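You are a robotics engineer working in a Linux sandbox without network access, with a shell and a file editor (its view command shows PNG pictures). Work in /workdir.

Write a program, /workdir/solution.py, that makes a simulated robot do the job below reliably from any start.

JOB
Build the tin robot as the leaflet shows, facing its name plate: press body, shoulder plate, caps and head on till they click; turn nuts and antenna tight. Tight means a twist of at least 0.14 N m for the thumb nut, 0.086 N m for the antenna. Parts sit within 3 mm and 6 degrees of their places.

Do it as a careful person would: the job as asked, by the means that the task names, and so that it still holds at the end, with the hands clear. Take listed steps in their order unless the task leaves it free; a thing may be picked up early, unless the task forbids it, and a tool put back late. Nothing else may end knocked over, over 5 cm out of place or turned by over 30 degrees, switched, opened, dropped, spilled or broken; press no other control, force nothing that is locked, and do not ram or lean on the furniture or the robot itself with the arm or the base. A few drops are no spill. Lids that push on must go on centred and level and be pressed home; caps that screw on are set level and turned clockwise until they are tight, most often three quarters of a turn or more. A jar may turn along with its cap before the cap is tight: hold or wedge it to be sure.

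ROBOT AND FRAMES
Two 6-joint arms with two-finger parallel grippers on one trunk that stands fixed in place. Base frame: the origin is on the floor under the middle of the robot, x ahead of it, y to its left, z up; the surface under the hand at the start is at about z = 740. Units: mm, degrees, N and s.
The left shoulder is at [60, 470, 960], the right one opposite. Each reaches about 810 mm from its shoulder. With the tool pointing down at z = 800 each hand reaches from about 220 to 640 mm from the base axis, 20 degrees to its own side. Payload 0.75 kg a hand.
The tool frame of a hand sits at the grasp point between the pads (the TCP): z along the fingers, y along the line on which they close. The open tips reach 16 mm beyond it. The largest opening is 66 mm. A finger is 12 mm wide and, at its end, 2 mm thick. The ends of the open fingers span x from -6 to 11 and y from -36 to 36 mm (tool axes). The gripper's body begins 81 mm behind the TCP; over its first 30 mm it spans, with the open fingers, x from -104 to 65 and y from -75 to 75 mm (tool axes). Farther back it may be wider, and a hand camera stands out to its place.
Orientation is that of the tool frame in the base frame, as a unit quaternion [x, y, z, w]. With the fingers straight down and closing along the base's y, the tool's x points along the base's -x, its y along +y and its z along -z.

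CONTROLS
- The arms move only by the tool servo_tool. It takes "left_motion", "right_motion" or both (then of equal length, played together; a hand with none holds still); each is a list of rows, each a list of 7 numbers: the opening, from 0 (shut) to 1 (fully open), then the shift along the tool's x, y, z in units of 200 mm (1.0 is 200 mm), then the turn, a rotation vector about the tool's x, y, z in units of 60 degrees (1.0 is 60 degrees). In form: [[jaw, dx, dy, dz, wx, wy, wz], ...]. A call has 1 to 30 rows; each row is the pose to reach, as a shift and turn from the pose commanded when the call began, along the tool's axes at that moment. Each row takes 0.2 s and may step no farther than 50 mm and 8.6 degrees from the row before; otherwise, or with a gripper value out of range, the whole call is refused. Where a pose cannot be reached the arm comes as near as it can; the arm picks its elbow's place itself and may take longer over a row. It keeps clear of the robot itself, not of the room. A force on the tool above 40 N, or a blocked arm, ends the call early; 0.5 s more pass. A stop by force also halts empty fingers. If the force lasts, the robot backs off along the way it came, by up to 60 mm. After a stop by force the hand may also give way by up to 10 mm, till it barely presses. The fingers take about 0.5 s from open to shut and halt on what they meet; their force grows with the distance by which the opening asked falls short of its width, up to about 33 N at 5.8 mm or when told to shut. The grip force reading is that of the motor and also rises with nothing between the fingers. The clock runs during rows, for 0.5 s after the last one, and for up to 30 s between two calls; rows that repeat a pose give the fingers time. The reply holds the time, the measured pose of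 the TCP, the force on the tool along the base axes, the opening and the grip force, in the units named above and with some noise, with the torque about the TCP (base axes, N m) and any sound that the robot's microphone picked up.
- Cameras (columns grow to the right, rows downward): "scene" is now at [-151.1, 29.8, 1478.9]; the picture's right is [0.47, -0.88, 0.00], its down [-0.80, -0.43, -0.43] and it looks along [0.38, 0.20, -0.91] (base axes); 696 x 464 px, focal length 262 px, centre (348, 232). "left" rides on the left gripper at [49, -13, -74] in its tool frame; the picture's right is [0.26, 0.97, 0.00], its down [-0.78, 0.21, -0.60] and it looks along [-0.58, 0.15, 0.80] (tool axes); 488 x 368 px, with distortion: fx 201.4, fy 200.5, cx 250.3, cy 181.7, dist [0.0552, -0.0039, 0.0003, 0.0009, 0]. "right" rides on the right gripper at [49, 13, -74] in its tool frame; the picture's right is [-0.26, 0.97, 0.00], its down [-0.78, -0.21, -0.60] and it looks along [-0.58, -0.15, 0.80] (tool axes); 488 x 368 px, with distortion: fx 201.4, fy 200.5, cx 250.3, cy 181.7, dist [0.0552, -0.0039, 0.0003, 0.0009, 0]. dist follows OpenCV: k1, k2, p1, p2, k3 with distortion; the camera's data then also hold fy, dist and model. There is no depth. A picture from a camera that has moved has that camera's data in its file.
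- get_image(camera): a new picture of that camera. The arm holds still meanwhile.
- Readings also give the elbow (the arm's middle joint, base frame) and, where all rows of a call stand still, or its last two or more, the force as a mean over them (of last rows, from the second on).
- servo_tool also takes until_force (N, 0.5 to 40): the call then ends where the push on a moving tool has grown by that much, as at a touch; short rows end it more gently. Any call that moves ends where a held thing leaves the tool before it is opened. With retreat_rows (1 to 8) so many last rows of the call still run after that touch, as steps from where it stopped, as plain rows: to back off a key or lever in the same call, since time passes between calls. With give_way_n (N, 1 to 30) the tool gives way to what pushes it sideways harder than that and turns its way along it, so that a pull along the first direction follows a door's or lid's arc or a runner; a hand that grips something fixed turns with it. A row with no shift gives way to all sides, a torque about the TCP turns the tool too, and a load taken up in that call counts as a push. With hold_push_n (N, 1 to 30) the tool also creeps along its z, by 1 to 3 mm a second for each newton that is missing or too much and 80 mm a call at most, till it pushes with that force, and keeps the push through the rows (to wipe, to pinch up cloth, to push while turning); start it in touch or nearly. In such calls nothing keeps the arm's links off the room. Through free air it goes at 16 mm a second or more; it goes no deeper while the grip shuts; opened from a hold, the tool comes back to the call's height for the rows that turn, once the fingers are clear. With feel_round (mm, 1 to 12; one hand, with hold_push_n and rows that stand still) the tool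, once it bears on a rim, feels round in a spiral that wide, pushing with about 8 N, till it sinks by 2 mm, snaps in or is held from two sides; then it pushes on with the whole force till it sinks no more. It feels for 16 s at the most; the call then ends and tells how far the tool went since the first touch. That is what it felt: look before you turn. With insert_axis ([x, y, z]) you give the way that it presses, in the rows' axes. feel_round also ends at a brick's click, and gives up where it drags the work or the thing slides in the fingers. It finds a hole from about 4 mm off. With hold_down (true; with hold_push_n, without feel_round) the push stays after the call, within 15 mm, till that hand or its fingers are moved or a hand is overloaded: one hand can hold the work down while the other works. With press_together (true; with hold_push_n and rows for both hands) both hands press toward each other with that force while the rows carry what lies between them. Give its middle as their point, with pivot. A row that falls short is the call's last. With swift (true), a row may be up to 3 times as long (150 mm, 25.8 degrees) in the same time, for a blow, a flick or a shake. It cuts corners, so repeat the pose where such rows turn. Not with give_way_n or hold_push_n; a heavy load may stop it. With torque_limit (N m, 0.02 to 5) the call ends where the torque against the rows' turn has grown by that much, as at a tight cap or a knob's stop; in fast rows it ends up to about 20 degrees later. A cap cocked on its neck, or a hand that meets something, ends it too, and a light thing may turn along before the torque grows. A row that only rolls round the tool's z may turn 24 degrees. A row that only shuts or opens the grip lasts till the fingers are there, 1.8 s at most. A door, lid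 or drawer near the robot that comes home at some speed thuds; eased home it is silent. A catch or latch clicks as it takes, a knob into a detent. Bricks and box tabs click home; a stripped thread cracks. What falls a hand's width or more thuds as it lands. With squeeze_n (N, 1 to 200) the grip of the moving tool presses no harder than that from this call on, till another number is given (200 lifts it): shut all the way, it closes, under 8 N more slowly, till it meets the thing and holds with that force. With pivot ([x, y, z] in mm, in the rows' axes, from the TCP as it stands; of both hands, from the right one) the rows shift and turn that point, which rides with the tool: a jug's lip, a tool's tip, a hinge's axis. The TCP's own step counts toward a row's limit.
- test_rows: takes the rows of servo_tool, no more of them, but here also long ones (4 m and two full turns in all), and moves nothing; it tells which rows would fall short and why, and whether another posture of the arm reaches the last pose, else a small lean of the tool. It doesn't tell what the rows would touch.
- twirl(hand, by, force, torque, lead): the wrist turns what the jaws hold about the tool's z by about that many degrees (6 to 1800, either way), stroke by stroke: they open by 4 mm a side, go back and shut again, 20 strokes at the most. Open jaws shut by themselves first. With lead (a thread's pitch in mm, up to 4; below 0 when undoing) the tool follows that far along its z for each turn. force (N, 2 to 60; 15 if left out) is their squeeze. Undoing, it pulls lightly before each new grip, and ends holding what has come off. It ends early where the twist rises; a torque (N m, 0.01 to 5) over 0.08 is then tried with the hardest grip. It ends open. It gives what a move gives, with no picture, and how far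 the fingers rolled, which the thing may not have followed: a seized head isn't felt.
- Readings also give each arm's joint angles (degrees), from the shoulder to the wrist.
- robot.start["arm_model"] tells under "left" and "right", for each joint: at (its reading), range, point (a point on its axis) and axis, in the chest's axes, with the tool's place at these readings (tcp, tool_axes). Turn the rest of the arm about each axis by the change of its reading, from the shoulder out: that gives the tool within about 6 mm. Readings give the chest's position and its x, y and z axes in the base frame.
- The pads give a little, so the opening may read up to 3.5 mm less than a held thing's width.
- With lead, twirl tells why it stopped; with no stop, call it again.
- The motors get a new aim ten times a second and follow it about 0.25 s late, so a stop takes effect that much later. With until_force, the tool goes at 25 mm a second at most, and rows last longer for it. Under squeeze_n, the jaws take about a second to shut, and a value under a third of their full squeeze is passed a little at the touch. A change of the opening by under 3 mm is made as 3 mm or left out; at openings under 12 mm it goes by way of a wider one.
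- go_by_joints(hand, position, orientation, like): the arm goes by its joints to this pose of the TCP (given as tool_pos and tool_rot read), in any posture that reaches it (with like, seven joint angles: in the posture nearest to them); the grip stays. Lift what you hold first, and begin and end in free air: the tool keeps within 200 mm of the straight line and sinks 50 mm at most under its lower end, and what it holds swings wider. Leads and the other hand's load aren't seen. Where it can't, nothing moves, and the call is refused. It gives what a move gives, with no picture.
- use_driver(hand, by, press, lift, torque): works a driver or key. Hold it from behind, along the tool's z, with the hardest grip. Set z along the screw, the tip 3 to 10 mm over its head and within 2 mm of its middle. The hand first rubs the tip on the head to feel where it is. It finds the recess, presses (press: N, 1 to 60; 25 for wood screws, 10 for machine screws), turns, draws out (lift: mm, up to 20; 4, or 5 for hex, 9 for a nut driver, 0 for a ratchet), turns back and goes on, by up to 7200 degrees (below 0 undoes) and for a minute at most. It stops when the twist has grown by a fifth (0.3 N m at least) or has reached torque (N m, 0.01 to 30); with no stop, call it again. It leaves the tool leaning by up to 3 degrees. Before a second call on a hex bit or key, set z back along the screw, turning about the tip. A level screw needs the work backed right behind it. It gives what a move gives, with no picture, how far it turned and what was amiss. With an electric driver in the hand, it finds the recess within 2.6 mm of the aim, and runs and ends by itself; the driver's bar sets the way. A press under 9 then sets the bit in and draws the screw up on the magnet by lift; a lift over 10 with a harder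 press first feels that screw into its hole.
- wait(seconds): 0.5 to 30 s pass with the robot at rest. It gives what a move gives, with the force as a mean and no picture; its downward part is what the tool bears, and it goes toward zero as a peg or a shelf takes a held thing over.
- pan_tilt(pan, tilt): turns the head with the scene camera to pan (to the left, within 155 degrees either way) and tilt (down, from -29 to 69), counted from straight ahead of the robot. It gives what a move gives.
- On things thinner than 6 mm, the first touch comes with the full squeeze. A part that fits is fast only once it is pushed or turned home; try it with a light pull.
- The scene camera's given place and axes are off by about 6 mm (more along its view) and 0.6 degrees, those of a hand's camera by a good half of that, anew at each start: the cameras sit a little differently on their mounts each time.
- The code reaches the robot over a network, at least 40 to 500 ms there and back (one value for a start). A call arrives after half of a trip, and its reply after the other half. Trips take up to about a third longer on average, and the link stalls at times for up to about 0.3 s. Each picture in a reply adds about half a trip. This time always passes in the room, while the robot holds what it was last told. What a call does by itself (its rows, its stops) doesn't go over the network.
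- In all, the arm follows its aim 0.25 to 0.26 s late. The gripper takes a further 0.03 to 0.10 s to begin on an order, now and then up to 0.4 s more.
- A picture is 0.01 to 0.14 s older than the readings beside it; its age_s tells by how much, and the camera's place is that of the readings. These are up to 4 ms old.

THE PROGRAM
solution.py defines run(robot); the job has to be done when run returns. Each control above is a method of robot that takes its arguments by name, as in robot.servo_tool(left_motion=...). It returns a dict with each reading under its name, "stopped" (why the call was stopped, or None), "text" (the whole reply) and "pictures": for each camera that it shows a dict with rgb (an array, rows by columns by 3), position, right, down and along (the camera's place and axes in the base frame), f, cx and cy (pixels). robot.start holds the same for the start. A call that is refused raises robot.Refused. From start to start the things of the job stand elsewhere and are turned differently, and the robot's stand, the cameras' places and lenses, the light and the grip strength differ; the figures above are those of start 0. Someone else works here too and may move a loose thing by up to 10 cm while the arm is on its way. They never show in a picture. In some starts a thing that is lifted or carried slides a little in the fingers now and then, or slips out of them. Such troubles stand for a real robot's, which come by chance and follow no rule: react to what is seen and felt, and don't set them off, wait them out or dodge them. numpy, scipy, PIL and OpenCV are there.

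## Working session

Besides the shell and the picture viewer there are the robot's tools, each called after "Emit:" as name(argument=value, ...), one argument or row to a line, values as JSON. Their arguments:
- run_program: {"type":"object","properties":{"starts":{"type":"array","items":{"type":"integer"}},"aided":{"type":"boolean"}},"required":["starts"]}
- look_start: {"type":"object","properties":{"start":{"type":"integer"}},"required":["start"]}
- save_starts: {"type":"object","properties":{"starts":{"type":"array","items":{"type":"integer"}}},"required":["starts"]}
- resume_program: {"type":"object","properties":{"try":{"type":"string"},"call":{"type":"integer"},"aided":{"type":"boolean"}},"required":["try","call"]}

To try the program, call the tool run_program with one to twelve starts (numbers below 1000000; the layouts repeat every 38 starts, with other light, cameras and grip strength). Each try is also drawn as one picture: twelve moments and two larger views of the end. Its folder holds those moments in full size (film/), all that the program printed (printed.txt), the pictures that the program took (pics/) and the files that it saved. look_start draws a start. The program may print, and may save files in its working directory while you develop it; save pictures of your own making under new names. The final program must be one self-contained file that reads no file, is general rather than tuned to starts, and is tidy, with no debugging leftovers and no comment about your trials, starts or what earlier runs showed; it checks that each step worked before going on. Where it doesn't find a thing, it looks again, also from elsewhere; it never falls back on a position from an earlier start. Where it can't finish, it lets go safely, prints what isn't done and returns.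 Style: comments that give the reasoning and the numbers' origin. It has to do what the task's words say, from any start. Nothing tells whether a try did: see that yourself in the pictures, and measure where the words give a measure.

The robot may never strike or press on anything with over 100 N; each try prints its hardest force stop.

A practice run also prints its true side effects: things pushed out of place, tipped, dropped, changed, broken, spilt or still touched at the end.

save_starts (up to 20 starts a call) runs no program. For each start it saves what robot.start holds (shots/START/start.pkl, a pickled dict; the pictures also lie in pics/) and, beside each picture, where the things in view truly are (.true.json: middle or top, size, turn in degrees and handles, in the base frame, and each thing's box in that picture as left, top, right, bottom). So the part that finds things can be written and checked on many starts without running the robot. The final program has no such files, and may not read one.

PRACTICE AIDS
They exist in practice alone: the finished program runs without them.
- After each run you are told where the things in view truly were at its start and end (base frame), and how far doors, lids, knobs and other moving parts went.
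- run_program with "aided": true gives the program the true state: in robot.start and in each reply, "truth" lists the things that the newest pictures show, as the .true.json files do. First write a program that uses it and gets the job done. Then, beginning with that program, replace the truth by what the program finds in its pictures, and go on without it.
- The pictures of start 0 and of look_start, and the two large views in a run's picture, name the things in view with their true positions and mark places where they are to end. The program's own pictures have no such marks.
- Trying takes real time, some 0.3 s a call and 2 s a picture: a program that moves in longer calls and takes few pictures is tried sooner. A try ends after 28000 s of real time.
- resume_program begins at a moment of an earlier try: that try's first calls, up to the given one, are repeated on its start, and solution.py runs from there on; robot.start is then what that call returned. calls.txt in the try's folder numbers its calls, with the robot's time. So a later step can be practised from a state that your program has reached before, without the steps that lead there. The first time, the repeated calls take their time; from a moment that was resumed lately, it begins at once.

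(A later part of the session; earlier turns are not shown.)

```bash
cd /workdir && (OMP_NUM_THREADS=1 python dr.py 0 $(seq 0 18) > o1.txt 2>&1 &) ; OMP_NUM_THREADS=1 timeout 570 python dr.py 0 $(seq 19 37) > o2.txt 2>&1; cat o1.txt o2.txt | cut -c1-200
```

```text
0 legl DRAG | ?nut bodl armr armr ?cap ?cap ?head cror ?antenna [] 11
1 fool DRAG | legl nutl bodl ?shoulder armr armr ?cap ?cap ?head cror ?antenna [] 8
2 rinl DRAG | legl nutr bodl bodl motl ?shoulder armr armr ?cap ?cap ?head cror ?antenna [] 8
3 legl hipl bodl motl DRAG | foor ?shoulder armr armr ?cap ?cap rinr ?head cror ?antenna [] 6
4 fool legl hipl DRAG | legl bodl ?shoulder armrs-15 arml armr ?cap ?cap rinr ?head crol ?antenna [] 11
5 fool legl nutl cror DRAG DRAG | bodl ?shoulder armr armr ?cap ?cap rinl ?head ?antenna [] 19
6 fool hipl DRAG | legr bodls-15 bodl shor armr armr capr rinr hear hear cror antrs-30 antr [] 16
7 fool nutl motl DRAG | fool nutl bodl shol armr armr capr capr hear hear cror antr antr [] 17
8 legl capl DRAG antl | legl nutl nutl bodl motl armr armr capr hear heal cror antl [] 18
9 legl legl bodl DRAG | fool foor nutr shor armr armr capr capr rinr hear cror antr [] 11
10 fool hipl nutl bodl rinl DRAG DRAG | legr shor armr armr capr capr hear cror antr [] 17
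11 fool legl DRAG | nutl nutl bodl armr armr capr capr rinr heal hear cror antl antr [] 24
12 hipl shol DRAG | fool legl nutl bodl armrs-45 armr capr capr rinr hear antr antl [] 16
13 fool legl hipl nutl DRAG | legl nutr bodl ?shoulder armr armr ?cap ?cap rinr ?head cror ?antenna [] 7
14 fool legl nutl shol DRAG DRAG DRAG | fool legr bodl motl armr armr capr capr rinr hear hear cror antr [] 20
15 fool bodl motl rinr DRAG DRAG | legl nutr ?shoulder armr armr ?cap ?cap ?head cror ?antenna [] 11
16 fool legl hipl nutl shol capr crol DRAG DRAG | bodl motls-30 armr capr capr rinr hear antr antr [] 22
17 legl nutl motl DRAG | legl nutr bodls15 bodl shor armr armr capr capr hear cror antl antr [] 19
18 fool legl nutl motl DRAG DRAG | bodr shor armr armr capr capr rinr hear hear cror antrs-45 antr [] 14
19 fool fool DRAG antl | bodl bodl armr armrs30 capr capr rinr hear heal cror antl [] 25
20 fool legl nutl DRAG | bodl shor armr armr capr capr rinr hear heal antrs-15 antr [] 22
21 fool DRAG rinl | fool bodl ?shoulder armrs-15 armr ?cap ?cap ?head cror ?antenna [] 11
22 hipl DRAG | legr nutr nutr bodl shor armr armr capr capr rinr hear cror antr antr [] 19
23 fool DRAG | legl bodl shor armr armr capr capr hear heal cror antr [] 13
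24 nutl motl crol DRAG | fool legr nutl bodl shor armr armr capr capr rinr hear ?antenna ['SETUP no hand can get at the antenna'] 25
25 legl hipl nutl bodl rinl antl DRAG | foor legr nutr motl shor armr armr capr capr hear hear cror antl [] 20
26 fool legl shol antr DRAG DRAG | legl nutl bodl bodl armr armr capr capr rinr hear cror antr [] 18
27 bodl DRAG | legl legr shor armr armr capr capr hear cror antl antl [] 14
28 fool bodl DRAG | legl nutl nutl shor armr armr capr capr rinr heals-30 hear cror antr antr [] 15
29 rinl DRAG | fool legl bodl shol armr capr capr hear cror antr [] 20
30 fool DRAG DRAG | bodls45 bodl shor armr armr capr capr rinr hear cror antr antr [] 41
31 legl nutl bodr rinl DRAG | fool nutr bodr shor armr armr capr capr hear cror antrs-15 antl [] 22
32 | fool nutr bodl bodl shor capr capr hear heal cror antr [] 16
33 rinl DRAG | legl nutl bodl shor armr armr capl capr hear antr antr [] 21
34 legl hipl bodl DRAG | legl ?shoulder armr armr ?cap ?cap rinr ?head cror ?antenna [] 8
35 hipl DRAG | nutl bodl bodl shol armr armr capl hear crol antr antl [] 40
36 hipl DRAG antl | fools-15 nutl bodls-15 bodl shor armr armr capr capr heal heal cror antl [] 35
37 DRAG | bodl armr armr capr rinr heal heal cror antr antl [] 44
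```

```bash
cd /workdir && sed -n 1,420p src/i_build.py
```

```text
# ---------------------------------------------------------------------------
# Building: the left hand puts each part on while the right hand's camera watches from the side.
# ---------------------------------------------------------------------------

class Step:
    """One part's place in its host's frame. It goes in along `way`; `gates` are the distances
    from its place at which a hole has to meet a pin."""

    def __init__(self, kind, host, seat, gates, finish=None, stop=0.0, torque=0.0, way=-Z):
        self.kind, self.host, self.seat, self.gates = kind, host, shift(*seat), gates
        self.finish, self.stop, self.way, self.torque = finish, stop, way, torque
        # A wide part that is blocked at one end swings in the fingers, and so lets the hand sink some way too.
        self.deep = 3.3 if kind in ('body', 'shoulder') else 2.3
        # How far in a part has to be to be pressed or let go; the panel slides down the rest of its slot by itself.
        self.enough = gates[-1] - 3 if finish == 'press' else gates[-1] - 7 if kind == 'panel' else stop + 2.5
        self.part, self.spin, self.pushes, self.begun, self.done = None, 0, 0, False, False


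# The leaflet's order. The places follow from the parts' sizes: each rests on the one before.
STEPS = (
    [('foot', 'stand', (s * 22, -5.6, 15.5), (84.5, 73, 8.5)) for s in BOTH]
    + [('leg', 'stand', (s * 22, 6, 31.5), (68.5, 57)) for s in BOTH]
    + [('hip', 'stand', (0, 6, 77.5), (22.5, 11))]
    + [('nut', 'stand', (s * 22, 6, 88.5), (11.5,), 'screw', 6.2, 0.14) for s in BOTH]
    + [('body', 'hip', (0, 0, 5), (6.5,), 'press', 1),
       ('motor', 'body', (0, 3.8, 29), (43, 16.4)),
       ('key', 'body', (57.4, 3.8, 47.3), (37.3, 15.3), None, 0, 0, -X),
       ('panel', 'body', (0, -21.6, 30), (42, 35), None, 19),
       ('shoulder', 'body', (0, 0, 65.8), (6.2,), 'press')]
    + [('arm', 'shoulder', (s * 52, 0, 11.8), (23.6, 15.8)) for s in BOTH]
    + [('cap', 'shoulder', (s * 52, 0, 27.6), (7.8,), 'press') for s in BOTH]
    + [('ring', 'shoulder', (0, 0, 11.8), (21, 9.3)),
       ('head', 'shoulder', (0, 0, 22.8), (10,), 'press'),
       ('crown', 'head', (0, 0, 37.6), (17.6,)),
       ('antenna', 'head', (0, 0, 47.8), (7.4,), 'screw', 4, 0.086)])
# Where the fingertips can push on a part that has to click, and their opening there.
PUSHES = {'body': ((0, 2.6, 29), 0), 'shoulder': ((0, 0, 11.8), 30), 'cap': ((0, 0, 15.8), 0), 'head': ((0, 0, 37), 18)}


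class Swollen:
    """A shape with 10 mm to spare round it."""

    def __init__(self, shape):
        self.shape = shape

    def gaps(self, points, radii):
        return self.shape.gaps(points, radii + 10)


class Builder(Handler):
    HOVER = 7.0     # A part is lined up this far before its first gate.
    SWEEP = 93.0    # Half the stand's diagonal, with 12 mm to spare.

    def __init__(self, robot):
        super().__init__(robot)
        self.steps = [Step(*step) for step in STEPS]

    def built(self, kind):
        return next(part for part in self.kit if part.kind == kind and part.built)

    def corridor(self, start, end):
        """The room that the stand sweeps, turning as it may."""
        sweep = Shape(rod(2 * self.SWEEP, 0, 100, BLACK))
        return [(shift(*point, TABLE_Z), sweep) for point in np.linspace(start, end, 2 + int(np.linalg.norm(end - start) / 40))]

    def within(self, part, shapes):
        balls = moved(part.T, part.shape.balls)
        return any(shape.gaps(apply(inv(T), balls[:, :3]), balls[:, 3]).min() < 0 for T, shape in shapes)

    def rack_gap(self, *corners):
        """How near the stand comes to the rack on ways through these points; sliding swings its corners by a third as far."""
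        stand, rack = self.built('stand'), self.first('rack')
        corners = np.broadcast_arrays(stand.T[:2, 3], *corners)
        way = np.concatenate([np.linspace(a, b, 12) for a, b in zip(corners, corners[1:])])
        if not rack.guess:
            return np.full(way.shape[1], 99.0)
        slid = np.linalg.norm(np.diff(way, axis=0, prepend=way[:1]), axis=2).cumsum(0)
        edge = apply(rack.T, list(product(np.linspace(-75, 75, 9), (-22, 22), [0])))[:, :2]
        seen = np.abs((edge - way[:, :, None]) @ stand.T[:2, :2])
        square = np.linalg.norm(np.maximum(seen - stand.shape.high[:2], 0), axis=3).min(2)
        return np.maximum(square - slid / 3, np.linalg.norm(seen, axis=3).min(2) - self.SWEEP)[1:].min(0)

    def choose_site(self):
        """Where to build, and where to slide the stand next; the rack has to stay, so the way may lead round it.

        Twirling needs an upright hand, which reaches 560 mm at the antenna's height."""
        here = self.built('stand').T[:2, 3]
        grid = np.stack(np.meshgrid(np.arange(280, 600, 10.0), np.arange(-50, 350, 10.0)), -1).reshape(-1, 2)
        grid = np.r_[[here], grid[self.beyond_table(grid) < -90]]
        left, right = (np.linalg.norm(grid - arm.linkage.shoulder[:2], axis=1) for arm in self.arms)
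        length = np.linalg.norm(grid - here, axis=1)
        costs = (0.02 * np.maximum(left - 460, 0) + 0.02 * np.maximum(right - 780, 0) + 0.003 * length + (length > 0)
                 + 100 * ((left > 515) | (left < 340) | (right > 860)) + 2 * (self.rack_gap(grid) < 5) * (length > 0))
        costs += 0.012 * np.maximum(self.beyond_table(grid) + 170, 0)       # What falls should stay on the table.
        # The key goes in from 115 mm to the side, where the hand must still be able to lean either way.
        key = np.linalg.norm(grid + 115 * self.built('stand').T[:2, 0] - self.left.linkage.shoulder[:2], axis=1)
        costs += 0.04 * np.maximum(key - 515, 0)
        # The right hand passes its parts over at the table's front edge, midway between the arms: that has to stay free.
        front = -self.table[np.argmin(self.table[:, 0]), 2] / self.table[:, 0].min()
        costs += 0.06 * np.maximum(220 - np.linalg.norm(grid - [max(front + 60, 300), 0], axis=1), 0)
        way = np.linspace(np.broadcast_to(here, grid.shape), grid, 12)
        for part in self.parts:
            if part.host is None and not part.built:
                gaps = cdist(way.reshape(-1, 2), apply(part.T, part.shape.balls[:, :3])[:, :2]).min(1).reshape(12, -1)
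                if part.kind == 'rack':
                    costs += 2 * ramp(gaps[-1], 170, 100) + 30 * ramp(gaps[-1], 110, 80) * (length > 0)
                else:
                    costs += 0.3 * ramp(gaps[-1], 170, 100) + (gaps.min(0) < 100) * (length > 0)
        hemmed = np.zeros(len(grid))
        for T, shape in self.fixtures:
            P = apply(inv(T), np.c_[grid, np.full(len(grid), TABLE_Z + 10)])
            hemmed += 0.2 * (30 - shape.gaps(P, np.full(len(P), 150.0)))
        site = grid[np.argmin(costs + hemmed)]
        if self.rack_gap([site])[0] > 5:
            return site, site
        costs = (0.003 * (length + np.linalg.norm(grid - site, axis=1)) + 0.1 * np.maximum(15 - self.rack_gap(grid, site), 0)
                 + 0.02 * np.maximum(left - 620, 0) + 0.1 * hemmed + 100 * (length < 40))
        return site, grid[np.argmin(costs)]

    def drag_stand(self, site):
        """The stand outweighs the hand's payload, so it is slid by the foot of its leading rod."""
        arm, stand = self.left, self.built('stand')
        way = np.r_[site - stand.T[:2, 3], 0]
        ahead = max(GRIPS['stand'], key=lambda grip: stand.T[:3, :3] @ grip.centre @ way)

        def aslant(grasp):
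            return abs(np.cross(stand.T[:3, :3] @ grasp.across, unit(way))[2])

        others = self.obstacles([stand])
        holds = list(islice(self.holds(arm, stand, stand.T, others, [
            g for g in grasps('stand') if g.grip is ahead and abs(g.tilt) >= 20]), 120))
        holds.sort(key=lambda hold: hold[0] - 0.8 * min(abs(hold[1].tilt), 30) + 60 * aslant(hold[1]))
        for share, (_, grasp) in product((1, 0.7, 0.4), holds):
            # A pull along the pads makes the rod creep out of them within some 110 mm; a pull across them doesn't.
            pull = way * min(share, 80 / (aslant(grasp) * np.linalg.norm(way) + 1))
            if all(self.room(arm, stand, shift(*(pull * t)) @ stand.T, grasp, others) for t in (1, 0.5)):
                note('drag', pull, grasp.spin, grasp.tilt, aslant(grasp))
                if self.close_on(arm, stand, grasp):
                    start = arm.T
                    arm.glide(shift(*pull) @ start, step=10)
                    self.lay(stand, shift(*((arm.T - start)[:3, 3] * [1, 1, 0])) @ stand.T, 8, 15)
                    arm.grip(grasp.gape)
                    arm.glide(arm.T @ shift(0, 0, -self.BACK), raised(arm.T @ shift(0, 0, -self.BACK), 45))
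                    self.travel(arm, self.viewpoint(arm, stand.centre, (0, 25, -25), (0, 12, 25)), Arm.FULL)
                    self.sight(arm, stand, 24)
                return
        raise Trouble('the left hand can not get at the stand')

    def survey_stand(self):
        """Views of the stand from several sides place it, and teach both arms their true poses near it."""
        stand = self.built('stand')
        for arm in self.arms:
            facing = heading(stand.centre - arm.linkage.shoulder)
            views = [(0, 10, 260), (-70, 0, 210), (70, 0, 210), (0, 0, 170)] if arm is self.left else [(0, 35, 260), (-45, 45, 230), (45, 45, 230)]
            for yaw, pitch, distance in views:
                q = arm.posture(self.aimed(arm, stand.centre, downward(stand.centre, facing + yaw, pitch), distance))
                if q is not None and self.gaps(arm, arm.balls(q), self.obstacles(), ()).min() > 15:
                    self.travel(arm, q, Arm.FULL)
                    self.sight(arm, stand, 24)
            self.park(arm)

    def prepare_site(self):
        stand = self.built('stand')
        for _ in range(9):
            site, stop = self.choose_site()
            note('site', site, stop, stand.T[:2, 3], heading(stand.T[:3, 0]))
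            if np.linalg.norm(site - stand.T[:2, 3]) < 25:
                break
            corridor = self.corridor(stand.T[:2, 3], stop) + self.corridor(stop, site)
            for part in self.loose():
                if self.within(part, corridor):
                    self.fetch(part, self.upright_grasps(part), corridor)
            self.drag_stand(stop)
        self.survey_stand()
        self.clear_shadow()

    def clear_shadow(self):
        """Moves away the parts that no hand could get at once the robot has grown beside them."""
        stand, fixtures = self.built('stand'), self.fixtures
        places, robot = {'stand': stand.T}, []
        for step in self.steps:
            places[step.kind] = places[step.host] @ step.seat
            for part in self.loose():
                if part.kind == step.kind:
                    finals, others = self.upright_grasps(part), self.loose()
                    try:
                        self.fixtures = fixtures + robot
                        shadowed = self.next_move(part, finals, (), others) is None
                    finally:
                        self.fixtures = fixtures
                    if shadowed:
                        note('shadowed', part.kind, part.centre)
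                        self.fetch(part, finals, [(stand.T, Shape(rod(300, 0, 250, BLACK)))])
            robot.append((places[step.kind], Swollen(SHAPES[step.kind])))

    def goal(self, step, distance=0.0, spin=0.0):
        """The pose that the step's part is to have, this far before its place."""
        return self.built(step.host).T @ shift(*(-step.way * distance)) @ step.seat @ turn(Z, spin)

    def stroke(self, step, H, grip, spin, spare):
        """How good it is to put the part on with the tool at H in its frame; None if it can't be done.

        A plan keeps some degrees and millimetres to `spare`, since the part will sit a little otherwise in the hand."""
        arm, way, stop = self.left, [], step.stop + grip.short
        for distance in (step.gates[0] + 20, step.gates[0], (step.gates[0] + stop) / 2, stop):
            way.append(arm.posture(self.goal(step, distance, spin) @ H, way[-1] if way else None, spare))
            if way[-1] is None:
                return None
        balls = np.concatenate([arm.balls(q, grip.width + 6) for q in way])
        gap = self.gaps(arm, balls, self.obstacles([step.part]), ()).min()
        if gap < spare - 4.5:
            return None
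        # The other camera sees most when it looks between the fingers; a twirl needs the wrist's roll both ways.
        side = (self.goal(step, 0, spin) @ H)[:3, 0] @ unit((self.goal(step)[:3, 3] - self.right.linkage.shoulder) * [1, 1, 0])
        return 2 * min(gap, 8) + 8 * abs(side) - abs(way[0][5]) / (6 if step.finish == 'screw' else 20), way[0]

    def best_spin(self, step, H, grip, spare):
        options = [(self.stroke(step, H, grip, spin, spare), spin) for spin in range(0, 360, REPEAT.get(step.kind, 360))]
        return max(((found[0], spin) for found, spin in options if found), default=(0, None))[1]

    def final_grasps(self, step):
        @cache
        def serves(grip, spin, tilt):
            return self.best_spin(step, Grasp(grip, spin, tilt).H, grip, 3.5) is not None

        steepest = 30 if step.kind in RACKED else 0
        return [g for g in grasps(step.kind) if g.grip.final and abs(g.tilt) <= steepest + 20 * g.grip.flat
                and serves(g.grip, g.spin % REPEAT.get(step.kind, 360), g.tilt)]

    def tool_at(self, step, distance, offset=np.zeros(6)):
        """The tool's pose that holds the part this far before its place, off by a small step in the host's axes."""
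        goal = self.goal(step, distance)
        return goal @ from_step(offset) @ turn(Z, step.spin) @ inv(step.part.T) @ self.left.T

    def whereabouts(self, step):
        """How far the part is before its place, and its step from the line that it should go along."""
        error = to_step(inv(self.goal(step)) @ step.part.T @ turn(Z, -step.spin))
        distance = -error[:3] @ step.way
        error[:3] += distance * step.way
        return distance, error

    def push(self, step):
        return -self.left.force @ self.goal(step)[:3, :3] @ step.way

    def neighbours(self, step):
        """What is measured along with the step's part: its host first."""
        host = self.built(step.host)
        return [host] + [part for part in self.parts if part.built and part is not host and part is not step.part
                         and np.linalg.norm(part.centre - self.goal(step)[:3, 3]) < part.shape.radius + 45]

    def line_up(self, step, viewers, distance):
        """Holds the part still, this far before its place, and measures it and the host with both cameras."""
        arm = self.left
        for _ in range(3):
            self.gauge(viewers, step.part, self.neighbours(step))
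            if not self.robot_seen:
                raise Trouble('the stand is not where it was')
            now, error = self.whereabouts(step)
            note('  lined up', now, error, np.sqrt(np.diag(self.belief.doubt([Back(link) for link in self.built(step.host).chain[::-1]] + step.part.chain))))
            if np.linalg.norm(error[:3]) < 2.5 and np.linalg.norm(error[3:]) < 2 and abs(now - distance) < 4:
                return
            arm.land(self.tool_at(step, distance + 8), self.tool_at(step, distance), 2)

    def peck(self, step, gate, offset):
        """Tries the gate straight on; returns how deep the part went, and where. A blocked part presses with some 9 N."""
        # Winding the joints back draws the part out by another 3 mm, and it has to stay within the gate before.
        start = min([gate + 5] + [before - 5.5 for before in step.gates if before > gate])
        self.left.land(self.tool_at(step, start, offset), self.tool_at(step, gate - 4.2, offset), 1.6, free=False)
        distance, error = self.whereabouts(step)
        note('  peck depth %.1f push %.1f' % (gate - distance, self.push(step)), error, offset[:3])
        if 0.5 < gate - distance < step.deep:
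            # It is on a chamfer or in a tight hole, and gets twice the push.
            self.left.glide(self.tool_at(step, gate - 8, offset), step=2)
            note('  twice depth %.1f push %.1f' % (gate - self.whereabouts(step)[0], self.push(step)))
        return gate - self.whereabouts(step)[0], error[:3]

    def enter(self, step, gate, viewers):
        """Gets the hole onto its pin. A blocked peck makes the spots round it less likely; the next goes to the likeliest.

        The cameras are right to some 0.5 mm, seldom worse than 2 mm, and a landing scatters by 0.6 mm.
        Returns False if something stops the part well before the gate."""
        across = np.array([axis for axis in np.eye(3) if not axis @ step.way])
        spots = self.lead[:3] + np.array(list(product(np.linspace(-3, 3, 25), repeat=2))) @ across

        def near(points):
            return np.exp(-cdist(points, spots, 'sqeuclidean') / 2 / 0.6 ** 2)

        odds, drift = (1.5 + cdist([self.lead[:3]], spots, 'sqeuclidean')[0]) ** -2.5, np.zeros(3)
        for count in range(1, 25):
            self.lead[:3] = spots[np.argmax(near(spots) @ odds)]
            depth, spot = self.peck(step, gate, self.lead - np.r_[drift, 0, 0, 0])
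            if not -4 < depth < step.deep:
                self.lead[:3] -= drift
                return depth > 0
            # A chamfer or a pin may have kept the part from the spot that it was sent to, so both lose some of their odds.
            odds *= (1 - 0.6 * near([spot])[0]) * (1 - 0.3 * near([self.lead[:3]])[0])
            drift = np.clip(drift + 0.3 * np.clip(spot - self.lead[:3], -1.5, 1.5), -1.5, 1.5)
            if count % 6 == 0 or depth > 1.6:
                # The pecks may have shifted the part in the fingers.
                self.left.glide(self.tool_at(step, gate + 4), step=4)
                self.gauge(viewers, step.part, self.neighbours(step))
        raise Trouble('the %s does not go in' % step.kind)

    def slide(self, step, distance):
        arm = self.left
        arm.glide(self.tool_at(step, distance, self.lead), step=4)
        note('  slid', distance, *self.whereabouts(step), self.push(step))

    def present(self, part):
        """The hand that holds a flat part sees it edge on, so the other camera is shown its face."""
        arm, spot = self.left, self.built('stand').T[:3, 3] + 215 * Z
        facing = heading(spot - self.right.linkage.shoulder)
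        postures = [arm.posture(downward(spot, facing + yaw)) for yaw in (-75, -105, 75, 105)]
        self.travel(arm, min((q for q in postures if q is not None), key=lambda q: abs(q[5])))
        if self.watch(self.right, part.centre, [part]):
            self.belief.loosen(part.guess, [1, 0, 2, 0, 3, 0])
            self.gauge([self.right], part, enough=0.8)

    def approach(self, step):
        """Brings the held part before its first gate, and the right camera beside it."""
        arm, part = self.left, step.part
        if part.kind in RACKED and not arm.grasp.grip.flat:
            self.present(part)
        H = inv(part.T) @ arm.T
        spin = self.best_spin(step, H, arm.grasp.grip, 0.5)
        if spin is None:
            raise Trouble('the %s can not go on as it is held' % part.kind)
        step.spin, gate = spin, step.gates[0]
        self.travel(arm, self.stroke(step, H, arm.grasp.grip, step.spin, 0.5)[1])
        self.gauge([arm], part, self.neighbours(step))
        arm.land(self.tool_at(step, gate + 16), self.tool_at(step, gate + self.HOVER), 2)
        postures = [arm.posture(self.tool_at(step, d), None, 0.5) for d in (gate / 2, step.stop, gate + 25)]
        point = apply(self.goal(step, 0.7 * gate), part.shape.centre * [1, 1, 0])
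        watched = self.watch(self.right, point, [part, self.built(step.host)], [q for q in postures if q is not None])
        return [arm] + [self.right] * watched

    def feed(self, step, viewers):
        end, self.lead = step.stop + self.left.grasp.grip.short, np.zeros(6)
        if step.kind == 'panel':
            self.tuck_panel(step)
        else:
            for gate in step.gates:
                if self.whereabouts(step)[0] > gate + 8:
                    self.slide(step, gate + 4)
                tucked = step.kind == 'motor' and gate == step.gates[-1] and self.tuck_motor(step)
                if not tucked and not self.enter(step, gate, viewers):
                    return
            self.slide(step, end - 1.5)
        if not step.finish and end + 1.5 < self.whereabouts(step)[0] < step.gates[-1] - 4:
            self.slide(step, end - 6)       # The soft arm needs more lead against a tight hole.

    def corner_first(self, step, slope):
        """Returns a function for the tool's pose with the part tilted onto one of its front corners.

        That corner is the one which leaves the arm the most room; x counts toward its side."""
        def poses(side):
            corner = shift(side * step.part.shape.high[0], step.part.shape.low[1])
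            return lambda distance, x, y, share: self.tool_at(step, distance, to_step(
                shift(side * x, y) @ corner @ turn(Y, side * share * slope[1]) @ turn(X, share * slope[0]) @ inv(corner)))

        return min(map(poses, BOTH), key=lambda at: at(step.gates[0], 0, 0, 1)[2, 2]
                   + 9 * (self.left.posture(at(step.gates[0], 0, 0, 1.2)) is None))

    def tuck_motor(self, step):
        """The motor's pocket is square-edged and narrower than a landing's scatter. So a corner of the motor dips
        3 mm into it and slides to the pocket's corner, whose walls guide the rest. Returns whether it went in."""
        arm, gate, at = self.left, step.gates[-1], self.corner_first(step, (7, 5))
        for _ in range(3):
            arm.land(at(gate + 5, -3, 3, 1), at(gate - 3.5, -3, 3, 1), 2, free=False)
            note('  tuck', *self.whereabouts(step), arm.force)
            arm.glide(at(gate - 4, 3, -3, 1), at(gate - 5, 3, -3, 0), at(gate - 9, 1, -1, 0), step=1.5)
            note('  tuck', *self.whereabouts(step), arm.force)
            if self.whereabouts(step)[0] < gate - 3:
                return True
        return False

    def tuck_panel(self, step):
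        """The panel's slot leaves it 0.5 mm each way, and a corner that catches would swing it in the fingers.

        So one corner goes in first, leaning on the front wall and then on the slot's end, which guide the rest."""
        arm, (wall, slot), at = self.left, step.gates, self.corner_first(step, (0, 12))
        arm.land(at(wall + 8, -4, 1.5, 1), at(slot + 3.5, -4, 1.5, 1), 2, free=False)
        note('  tuck', *self.whereabouts(step), arm.force)
        arm.glide(at(slot + 3.5, -4, -1.8, 1), at(slot - 5, -4, -1.5, 1), step=1.5)
        note('  tuck', *self.whereabouts(step), arm.force)
        arm.glide(at(slot - 5, 1.5, -1.2, 0.75), at(slot - 5, 2.2, -1, 0), at(slot - 10, 1, -0.5, 0), at(step.stop, 0, 0, 0), step=1.5)
        note('  tuck', *self.whereabouts(step), arm.force)

    def put_on(self, step):
        """Brings the part onto its pins, and checks with both cameras that it has not just slid in the fingers."""
        arm, part = self.left, step.part
        for _ in range(3):
            viewers = self.approach(step)
            self.line_up(step, viewers, step.gates[0] + self.HOVER)
            self.feed(step, viewers)
            self.belief.loosen(part.guess, [0.5, 0, 1.5, 0, 3, 0])
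            self.gauge(viewers, part, self.neighbours(step))
            distance, error = self.whereabouts(step)
            note('  in place', distance, error)
            if step.finish == 'press' and arm.clicked:
                return viewers
            # Of a key that is in, only half of its round wing shows, which tells its angle poorly.
            if (distance < step.enough + arm.grasp.grip.short and np.linalg.norm(error[:3]) < 3
                    and np.linalg.norm(error[3:]) < (20 if part.kind == 'key' else 6)):
                return viewers
            if not self.draw_out(step):
                break
        raise Trouble('the %s stops %.0f mm short of its place' % (part.kind, distance))

    def pull(self, step):
        """Takes the held part back off its pins. Returns False if it is caught there.

        A pull on a caught part would lift the stand. It shows as the arm staying behind in the first 10 mm."""
        arm, start, distance = self.left, self.left.T, self.whereabouts(step)[0]
        way = self.goal(step)[:3, :3] @ step.way
        arm.glide(shift(*(-10 * way)) @ start, step=3)
        if self.whereabouts(step)[0] < distance + 4.5:
            arm.glide(start, step=3)
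```

```bash
cd /workdir && sed -n 420,660p src/i_build.py
```

```text
            arm.glide(start, step=3)
            return False
        arm.glide(shift(*(-way * max(step.gates[0] + self.HOVER + 5 - distance, 12))) @ start, step=6)
        return True

    def draw_out(self, step):
        """Pulls the held part off, unless a thread or a catch has it. Returns False, with the hand empty, if it stays."""
        fast = self.left.clicked if step.finish == 'press' else step.finish and self.whereabouts(step)[0] < step.stop + 1.5
        if not fast and self.pull(step):
            return True
        note('  caught', self.whereabouts(step)[0])
        self.leave(step)
        return False

    def seat(self, step, spread, distance=0.0):
        """From now on the step's part counts as a piece of the robot."""
        self.put(step.part, self.built(step.host), shift(*(-step.way * distance)) @ step.seat, spread)
        step.part.built, step.spin = True, 0

    def leave(self, step):
        """Lets go of the part in its place."""
        arm, grip = self.left, self.left.grasp.grip
        self.seat(step, [0.7, 0.7, 1.5, 0.7, 0.7, 2.5], step.stop if step.finish == 'screw' else grip.short)
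        self.let_go(arm, grip.width + (5 if grip.short else 10), max(step.gates[0] - 20, 0) + 35)

    def locate(self, step, viewers):
        """Measures the part where it sits, or else higher up on its pins. Returns False if it is seen at neither."""
        part, others = step.part, self.neighbours(step)
        self.belief.loosen(self.built('stand').guess, [0.5, 0.5, 0, 0, 0, 0.4])
        for viewer in viewers:
            viewer.shoot()
        start, before, results = self.belief.save(), self.whereabouts(step)[0], []
        for distance in [before, *np.arange(0, step.gates[0] + 4, 4)]:
            self.belief.restore(start)
            if results:
                self.belief.loosen(part.guess, [1, 1, 2, 2, 2, 4])
                part.guess.move([*step.way * (before - distance), 0, 0, 0])
            results.append((self.fit(viewers, [part] + others, (8, 4, 2))[part], self.belief.save()))
            if results[-1][0] > 0.6 or len(results) == 1 and part in self.hidden:
                self.belief.restore(results[-1][1])
                note('placed', step.kind, results[-1][0], *self.whereabouts(step))
                return True
        found, best = max(results, key=lambda result: result[0] + 0.08 * (result is results[0]))
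        self.belief.restore(best)
        note('placed', step.kind, found, *self.whereabouts(step))
        return found > FOUND

    def misfit(self, step):
        """How far the part is off its place, as a share of the 3 mm and 6 degrees that the job allows.

        The head's and the arms' play adds to that of the plate and the hip under them, so it counts for more."""
        distance, error = self.whereabouts(step)
        error[5] *= 1.4 if step.kind in SWINGING else REPEAT.get(step.kind) != ROUND
        if step.kind == 'key':
            error[[2, 4]] = 0       # Its wing sinks as far as the hole's play allows, whatever is done.
        return max(math.hypot(distance, *error[:3]) / 3, np.linalg.norm(error[3:]) / 6)

    def hover(self, step):
        """Brings the open hand over a part that sits on the robot. Returns False if there is no room to grip it."""
        arm, part = self.left, step.part
        steepest = 50 if step.kind in (*SWINGING, 'key') else 20 * (step.kind in RACKED)
        options = [Grasp(g.grip, g.spin, g.tilt, room=10) for g in grasps(part.kind)
                   if abs(g.tilt) <= steepest and not g.skew and (g.grip.final or step.kind == 'arm')]
        for _, grasp in self.best_holds(arm, part, self.obstacles([part, part.host]), options):
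            self.park(self.right)
            self.travel(arm, arm.posture(part.T @ grasp.H @ shift(0, 0, -self.BACK), None, 0.5), Arm.FULL)
            arm.grasp = grasp
            return True
        return False

    def take_hold(self, step):
        T = step.part.T @ self.left.grasp.H
        self.left.land(T @ shift(0, 0, -30), T, 4, self.left.grasp.gape)

    def nudge(self, step, excess):
        """Grips the part and moves it to its place, and farther by a share `excess`, as the fingers and the pile give."""
        arm, part = self.left, step.part
        self.take_hold(step)
        arm.grip(0)
        distance, error = self.whereabouts(step)
        error[5] *= REPEAT.get(step.kind) != ROUND
        arm.glide(self.tool_at(step, -1.5 - 0.5 * max(distance, 0), -error * [0, 0, 0, 0, 0, excess]), step=2)
        note('  nudged', step.kind, distance, error, arm.force)
        self.seat(step, [0.7, 0.7, 1.5, 1, 1, 3])
        self.let_go(arm, arm.grasp.gape, self.BACK)

    def measure(self, step):
        """Locates a part on the robot with the left camera. The key is viewed from the side, as only its rim shows from above."""
        if step.kind == 'key':
            self.park(self.right)
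            self.watch(self.left, step.part.centre, [step.part, self.built(step.host)])
            self.belief.loosen(step.part.guess, [3, 0, 0, 0, 0, 0])
        else:
            self.hover(step)
        return self.locate(step, [self.left])

    def verify(self, step, viewers):
        """Sees to it that a part that was let go sits in its place. Returns False if it isn't there at all."""
        if viewers and self.locate(step, viewers) and self.misfit(step) < 0.6:
            return True
        excess, before = -0.2, 0.0
        for nudges in range(5):
            if not self.measure(step):
                return False
            if self.misfit(step) < 0.6 or nudges == 4 or not self.hover(step):
                break
            if step.kind == 'key':
                self.look([self.left], self.neighbours(step), reaches=(8, 4, 2))
            # The excess grows while the part stays turned the same way, and is dropped once it has overshot.
            angle = self.whereabouts(step)[1][5]
            excess, before = (excess + 0.7) * (angle * before >= 0), angle
            self.nudge(step, excess)
        if self.misfit(step) > 1:
            print('The %s could not be set quite in its place.' % step.kind)
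        return True

    def take_off(self, step):
        """Pulls at a part that doesn't seem to get fast. Returns whether it came off; it is then set down on the table."""
        arm, part = self.left, step.part
        arm.grip(0, squeeze_n=200)
        self.put(part, arm, inv(arm.T) @ part.T, [1.2, 0.3, 0.8, 1.5, 2, 1], arm.grasp.grip.pad)
        part.built, arm.failures = False, 0
        if not self.pull(step):
            self.seat(step, [0.3, 0.3, 1, 0.3, 0.3, 1])
            return False
        self.put_away(arm)
        return True

    def follow_stand(self, step, spin):
        """A stroke may rock the stand along by some millimetres and turn it, so it is measured anew."""
        self.belief.loosen(self.built('stand').guess, [2, 2, 0, 0, 0, spin])
        self.belief.loosen(step.part.guess, [0, 0, 1, 0, 0, 0])
        self.look([self.left], self.neighbours(step) + [step.part], reaches=(12, 8, 4, 2), search=16)
        return self.robot_seen

    def screw(self, step):
        """Runs the part down its thread in strokes of the wrist, then tightens it by the torque that is read."""
        arm = self.left
        width, sense, slipped, idle = arm.grasp.grip.width, arm.linkage.sign, False, 0
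        arm.grip(width + 14)
        self.park(self.right)
        for _ in range(18):
            if not arm.sure:
                arm.regain_aim()
            arm.roll(-165 - sense * arm.aim[5], 23.5)
            if not self.follow_stand(step, 1.5):
                raise Trouble('the stand is not where it was')
            # With the fingertips where its bottom began, the pads hold the part all the way down its thread.
            # The wrist's axis is near the pads' edge, where a part that gets tight may be squeezed out;
            # so on the last two turns it is taken nearer their middle.
            axis, last = self.goal(step), self.whereabouts(step)[0] < 1.8
            ahead = unit(np.cross(arm.T[:3, 1], -axis[:3, 2]))
            T = pose(apply(axis, [0, 0, step.stop + 16.2]), np.c_[ahead, np.cross(ahead, axis[:3, 2]), -axis[:3, 2]])
            T = T @ shift(-2.5 if slipped else -1.3 * last)
            arm.land(raised(T, 6), T, 2, free=False)
            arm.lean = np.zeros(6)
            # This squeeze holds twice the torque that ends a stroke, and slips before it harms the thread.
            arm.play([arm.command(arm.posture(T, None, 0.5), arm.lean)] * 3, 0, squeeze_n=round(380 / width))
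            # A stop comes 0.25 s late, so the last strokes are slower.
            by, rate = (270, 9) if last else (300, 16)
            stopped = slipped or arm.roll(by, rate, torque_limit=0.08)
            note('  stroke', self.whereabouts(step)[0], arm.T[:3, 3] - T[:3, 3], arm.opening, arm.q[5], arm.twist, stopped)
            if stopped and self.tighten(step):
                self.let_go(arm, width + 14, 40)
                if not self.follow_stand(step, 5):
                    self.check_stand()
                return
            slipped, idle = arm.opening < width - 3.5, idle + (last and not stopped)
            if idle > 4 and not slipped and step.kind == 'nut':
                # A nut that fell may stand upside down, which doesn't show. It then spins without taking the thread.
                if self.take_off(step):
                    self.lay(step.part, step.part.T @ shift(0, 0, step.part.shape.high[2]) @ UNDER)
                    raise Trouble('the nut does not take the thread')
                idle = 0
            arm.grip(width + 14)
        raise Trouble('the %s does not get tight' % step.kind)

    def tighten(self, step):
        """The wrist's own friction reads as up to 0.08 N m, and the reading scatters by 0.03 N m."""
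        arm, twists = self.left, []
        least = arm.grasp.grip.width - 3.5
        if arm.opening > least:
            arm.grip(0, squeeze_n=200)
        while arm.opening > least:
            if len(twists) > 1 and np.mean(twists[-2:]) > step.torque + 0.12:
                return True
            if len(twists) == 9 or abs(arm.aim[5]) > 170:
                break
            arm.roll(3, 1.5)
            twists.append(arm.twist)
            note('  twist', arm.twist, arm.q[5], arm.aim[5], arm.opening)
        return False

    def press(self, step, T):
        """Pushes harder and harder with the tool at T, till there is a click or the hand slides past the part's place.

        Push fits take up to 25 N; the push stays under the 40 N at which the robot stops by itself."""
        arm = self.left
        way = self.goal(step)[:3, :3] @ step.way
        rest = arm.command(arm.posture(T, None, 0.5), arm.lean)
        for force in range(14, 60, 7):
            if not arm.clicked and self.push(step) < 31 and (arm.T - T)[:3, 3] @ way < 2.5:
                arm.play([rest + arm.bend(way * force)] * 2)
                note('  press', force, *self.whereabouts(step), arm.force, (arm.T - T)[:3, 3])
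        T = shift(*way * max((arm.T - T)[:3, 3] @ way, 0)) @ T
        arm.play([arm.command(arm.posture(T, None, 0.5), arm.lean)])

    def push_home(self, step):
        """A fit may be tighter than the pads' friction; the fingertips then push on the part from above."""
        arm, (point, jaw) = self.left, PUSHES[step.kind]
        if not self.hover(step):
            raise Trouble('the left hand can not get at the %s again' % step.kind)
        if not self.locate(step, [arm]):
            return
        step.pushes += 1
        if step.pushes % 3:
            T = self.goal(step) @ pose(point, arm.grasp.H) @ shift(-3.6, 0, -16.2)
            arm.grip(jaw)
            arm.land(raised(T, 50), T, 4, free=False)
            self.press(step, T)
            arm.glide(raised(T, 60), step=12)
            if not arm.clicked:
                raise Trouble('the %s does not click' % step.kind)
        else:
            # Either its click was missed, or it is not the way round that it seemed to be. A pull tells which.
            self.take_hold(step)
            if self.take_off(step):
                self.lose(step.part)
                raise Trouble('the %s does not take hold' % step.kind)
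            self.let_go(arm, arm.grasp.gape, self.BACK)
```

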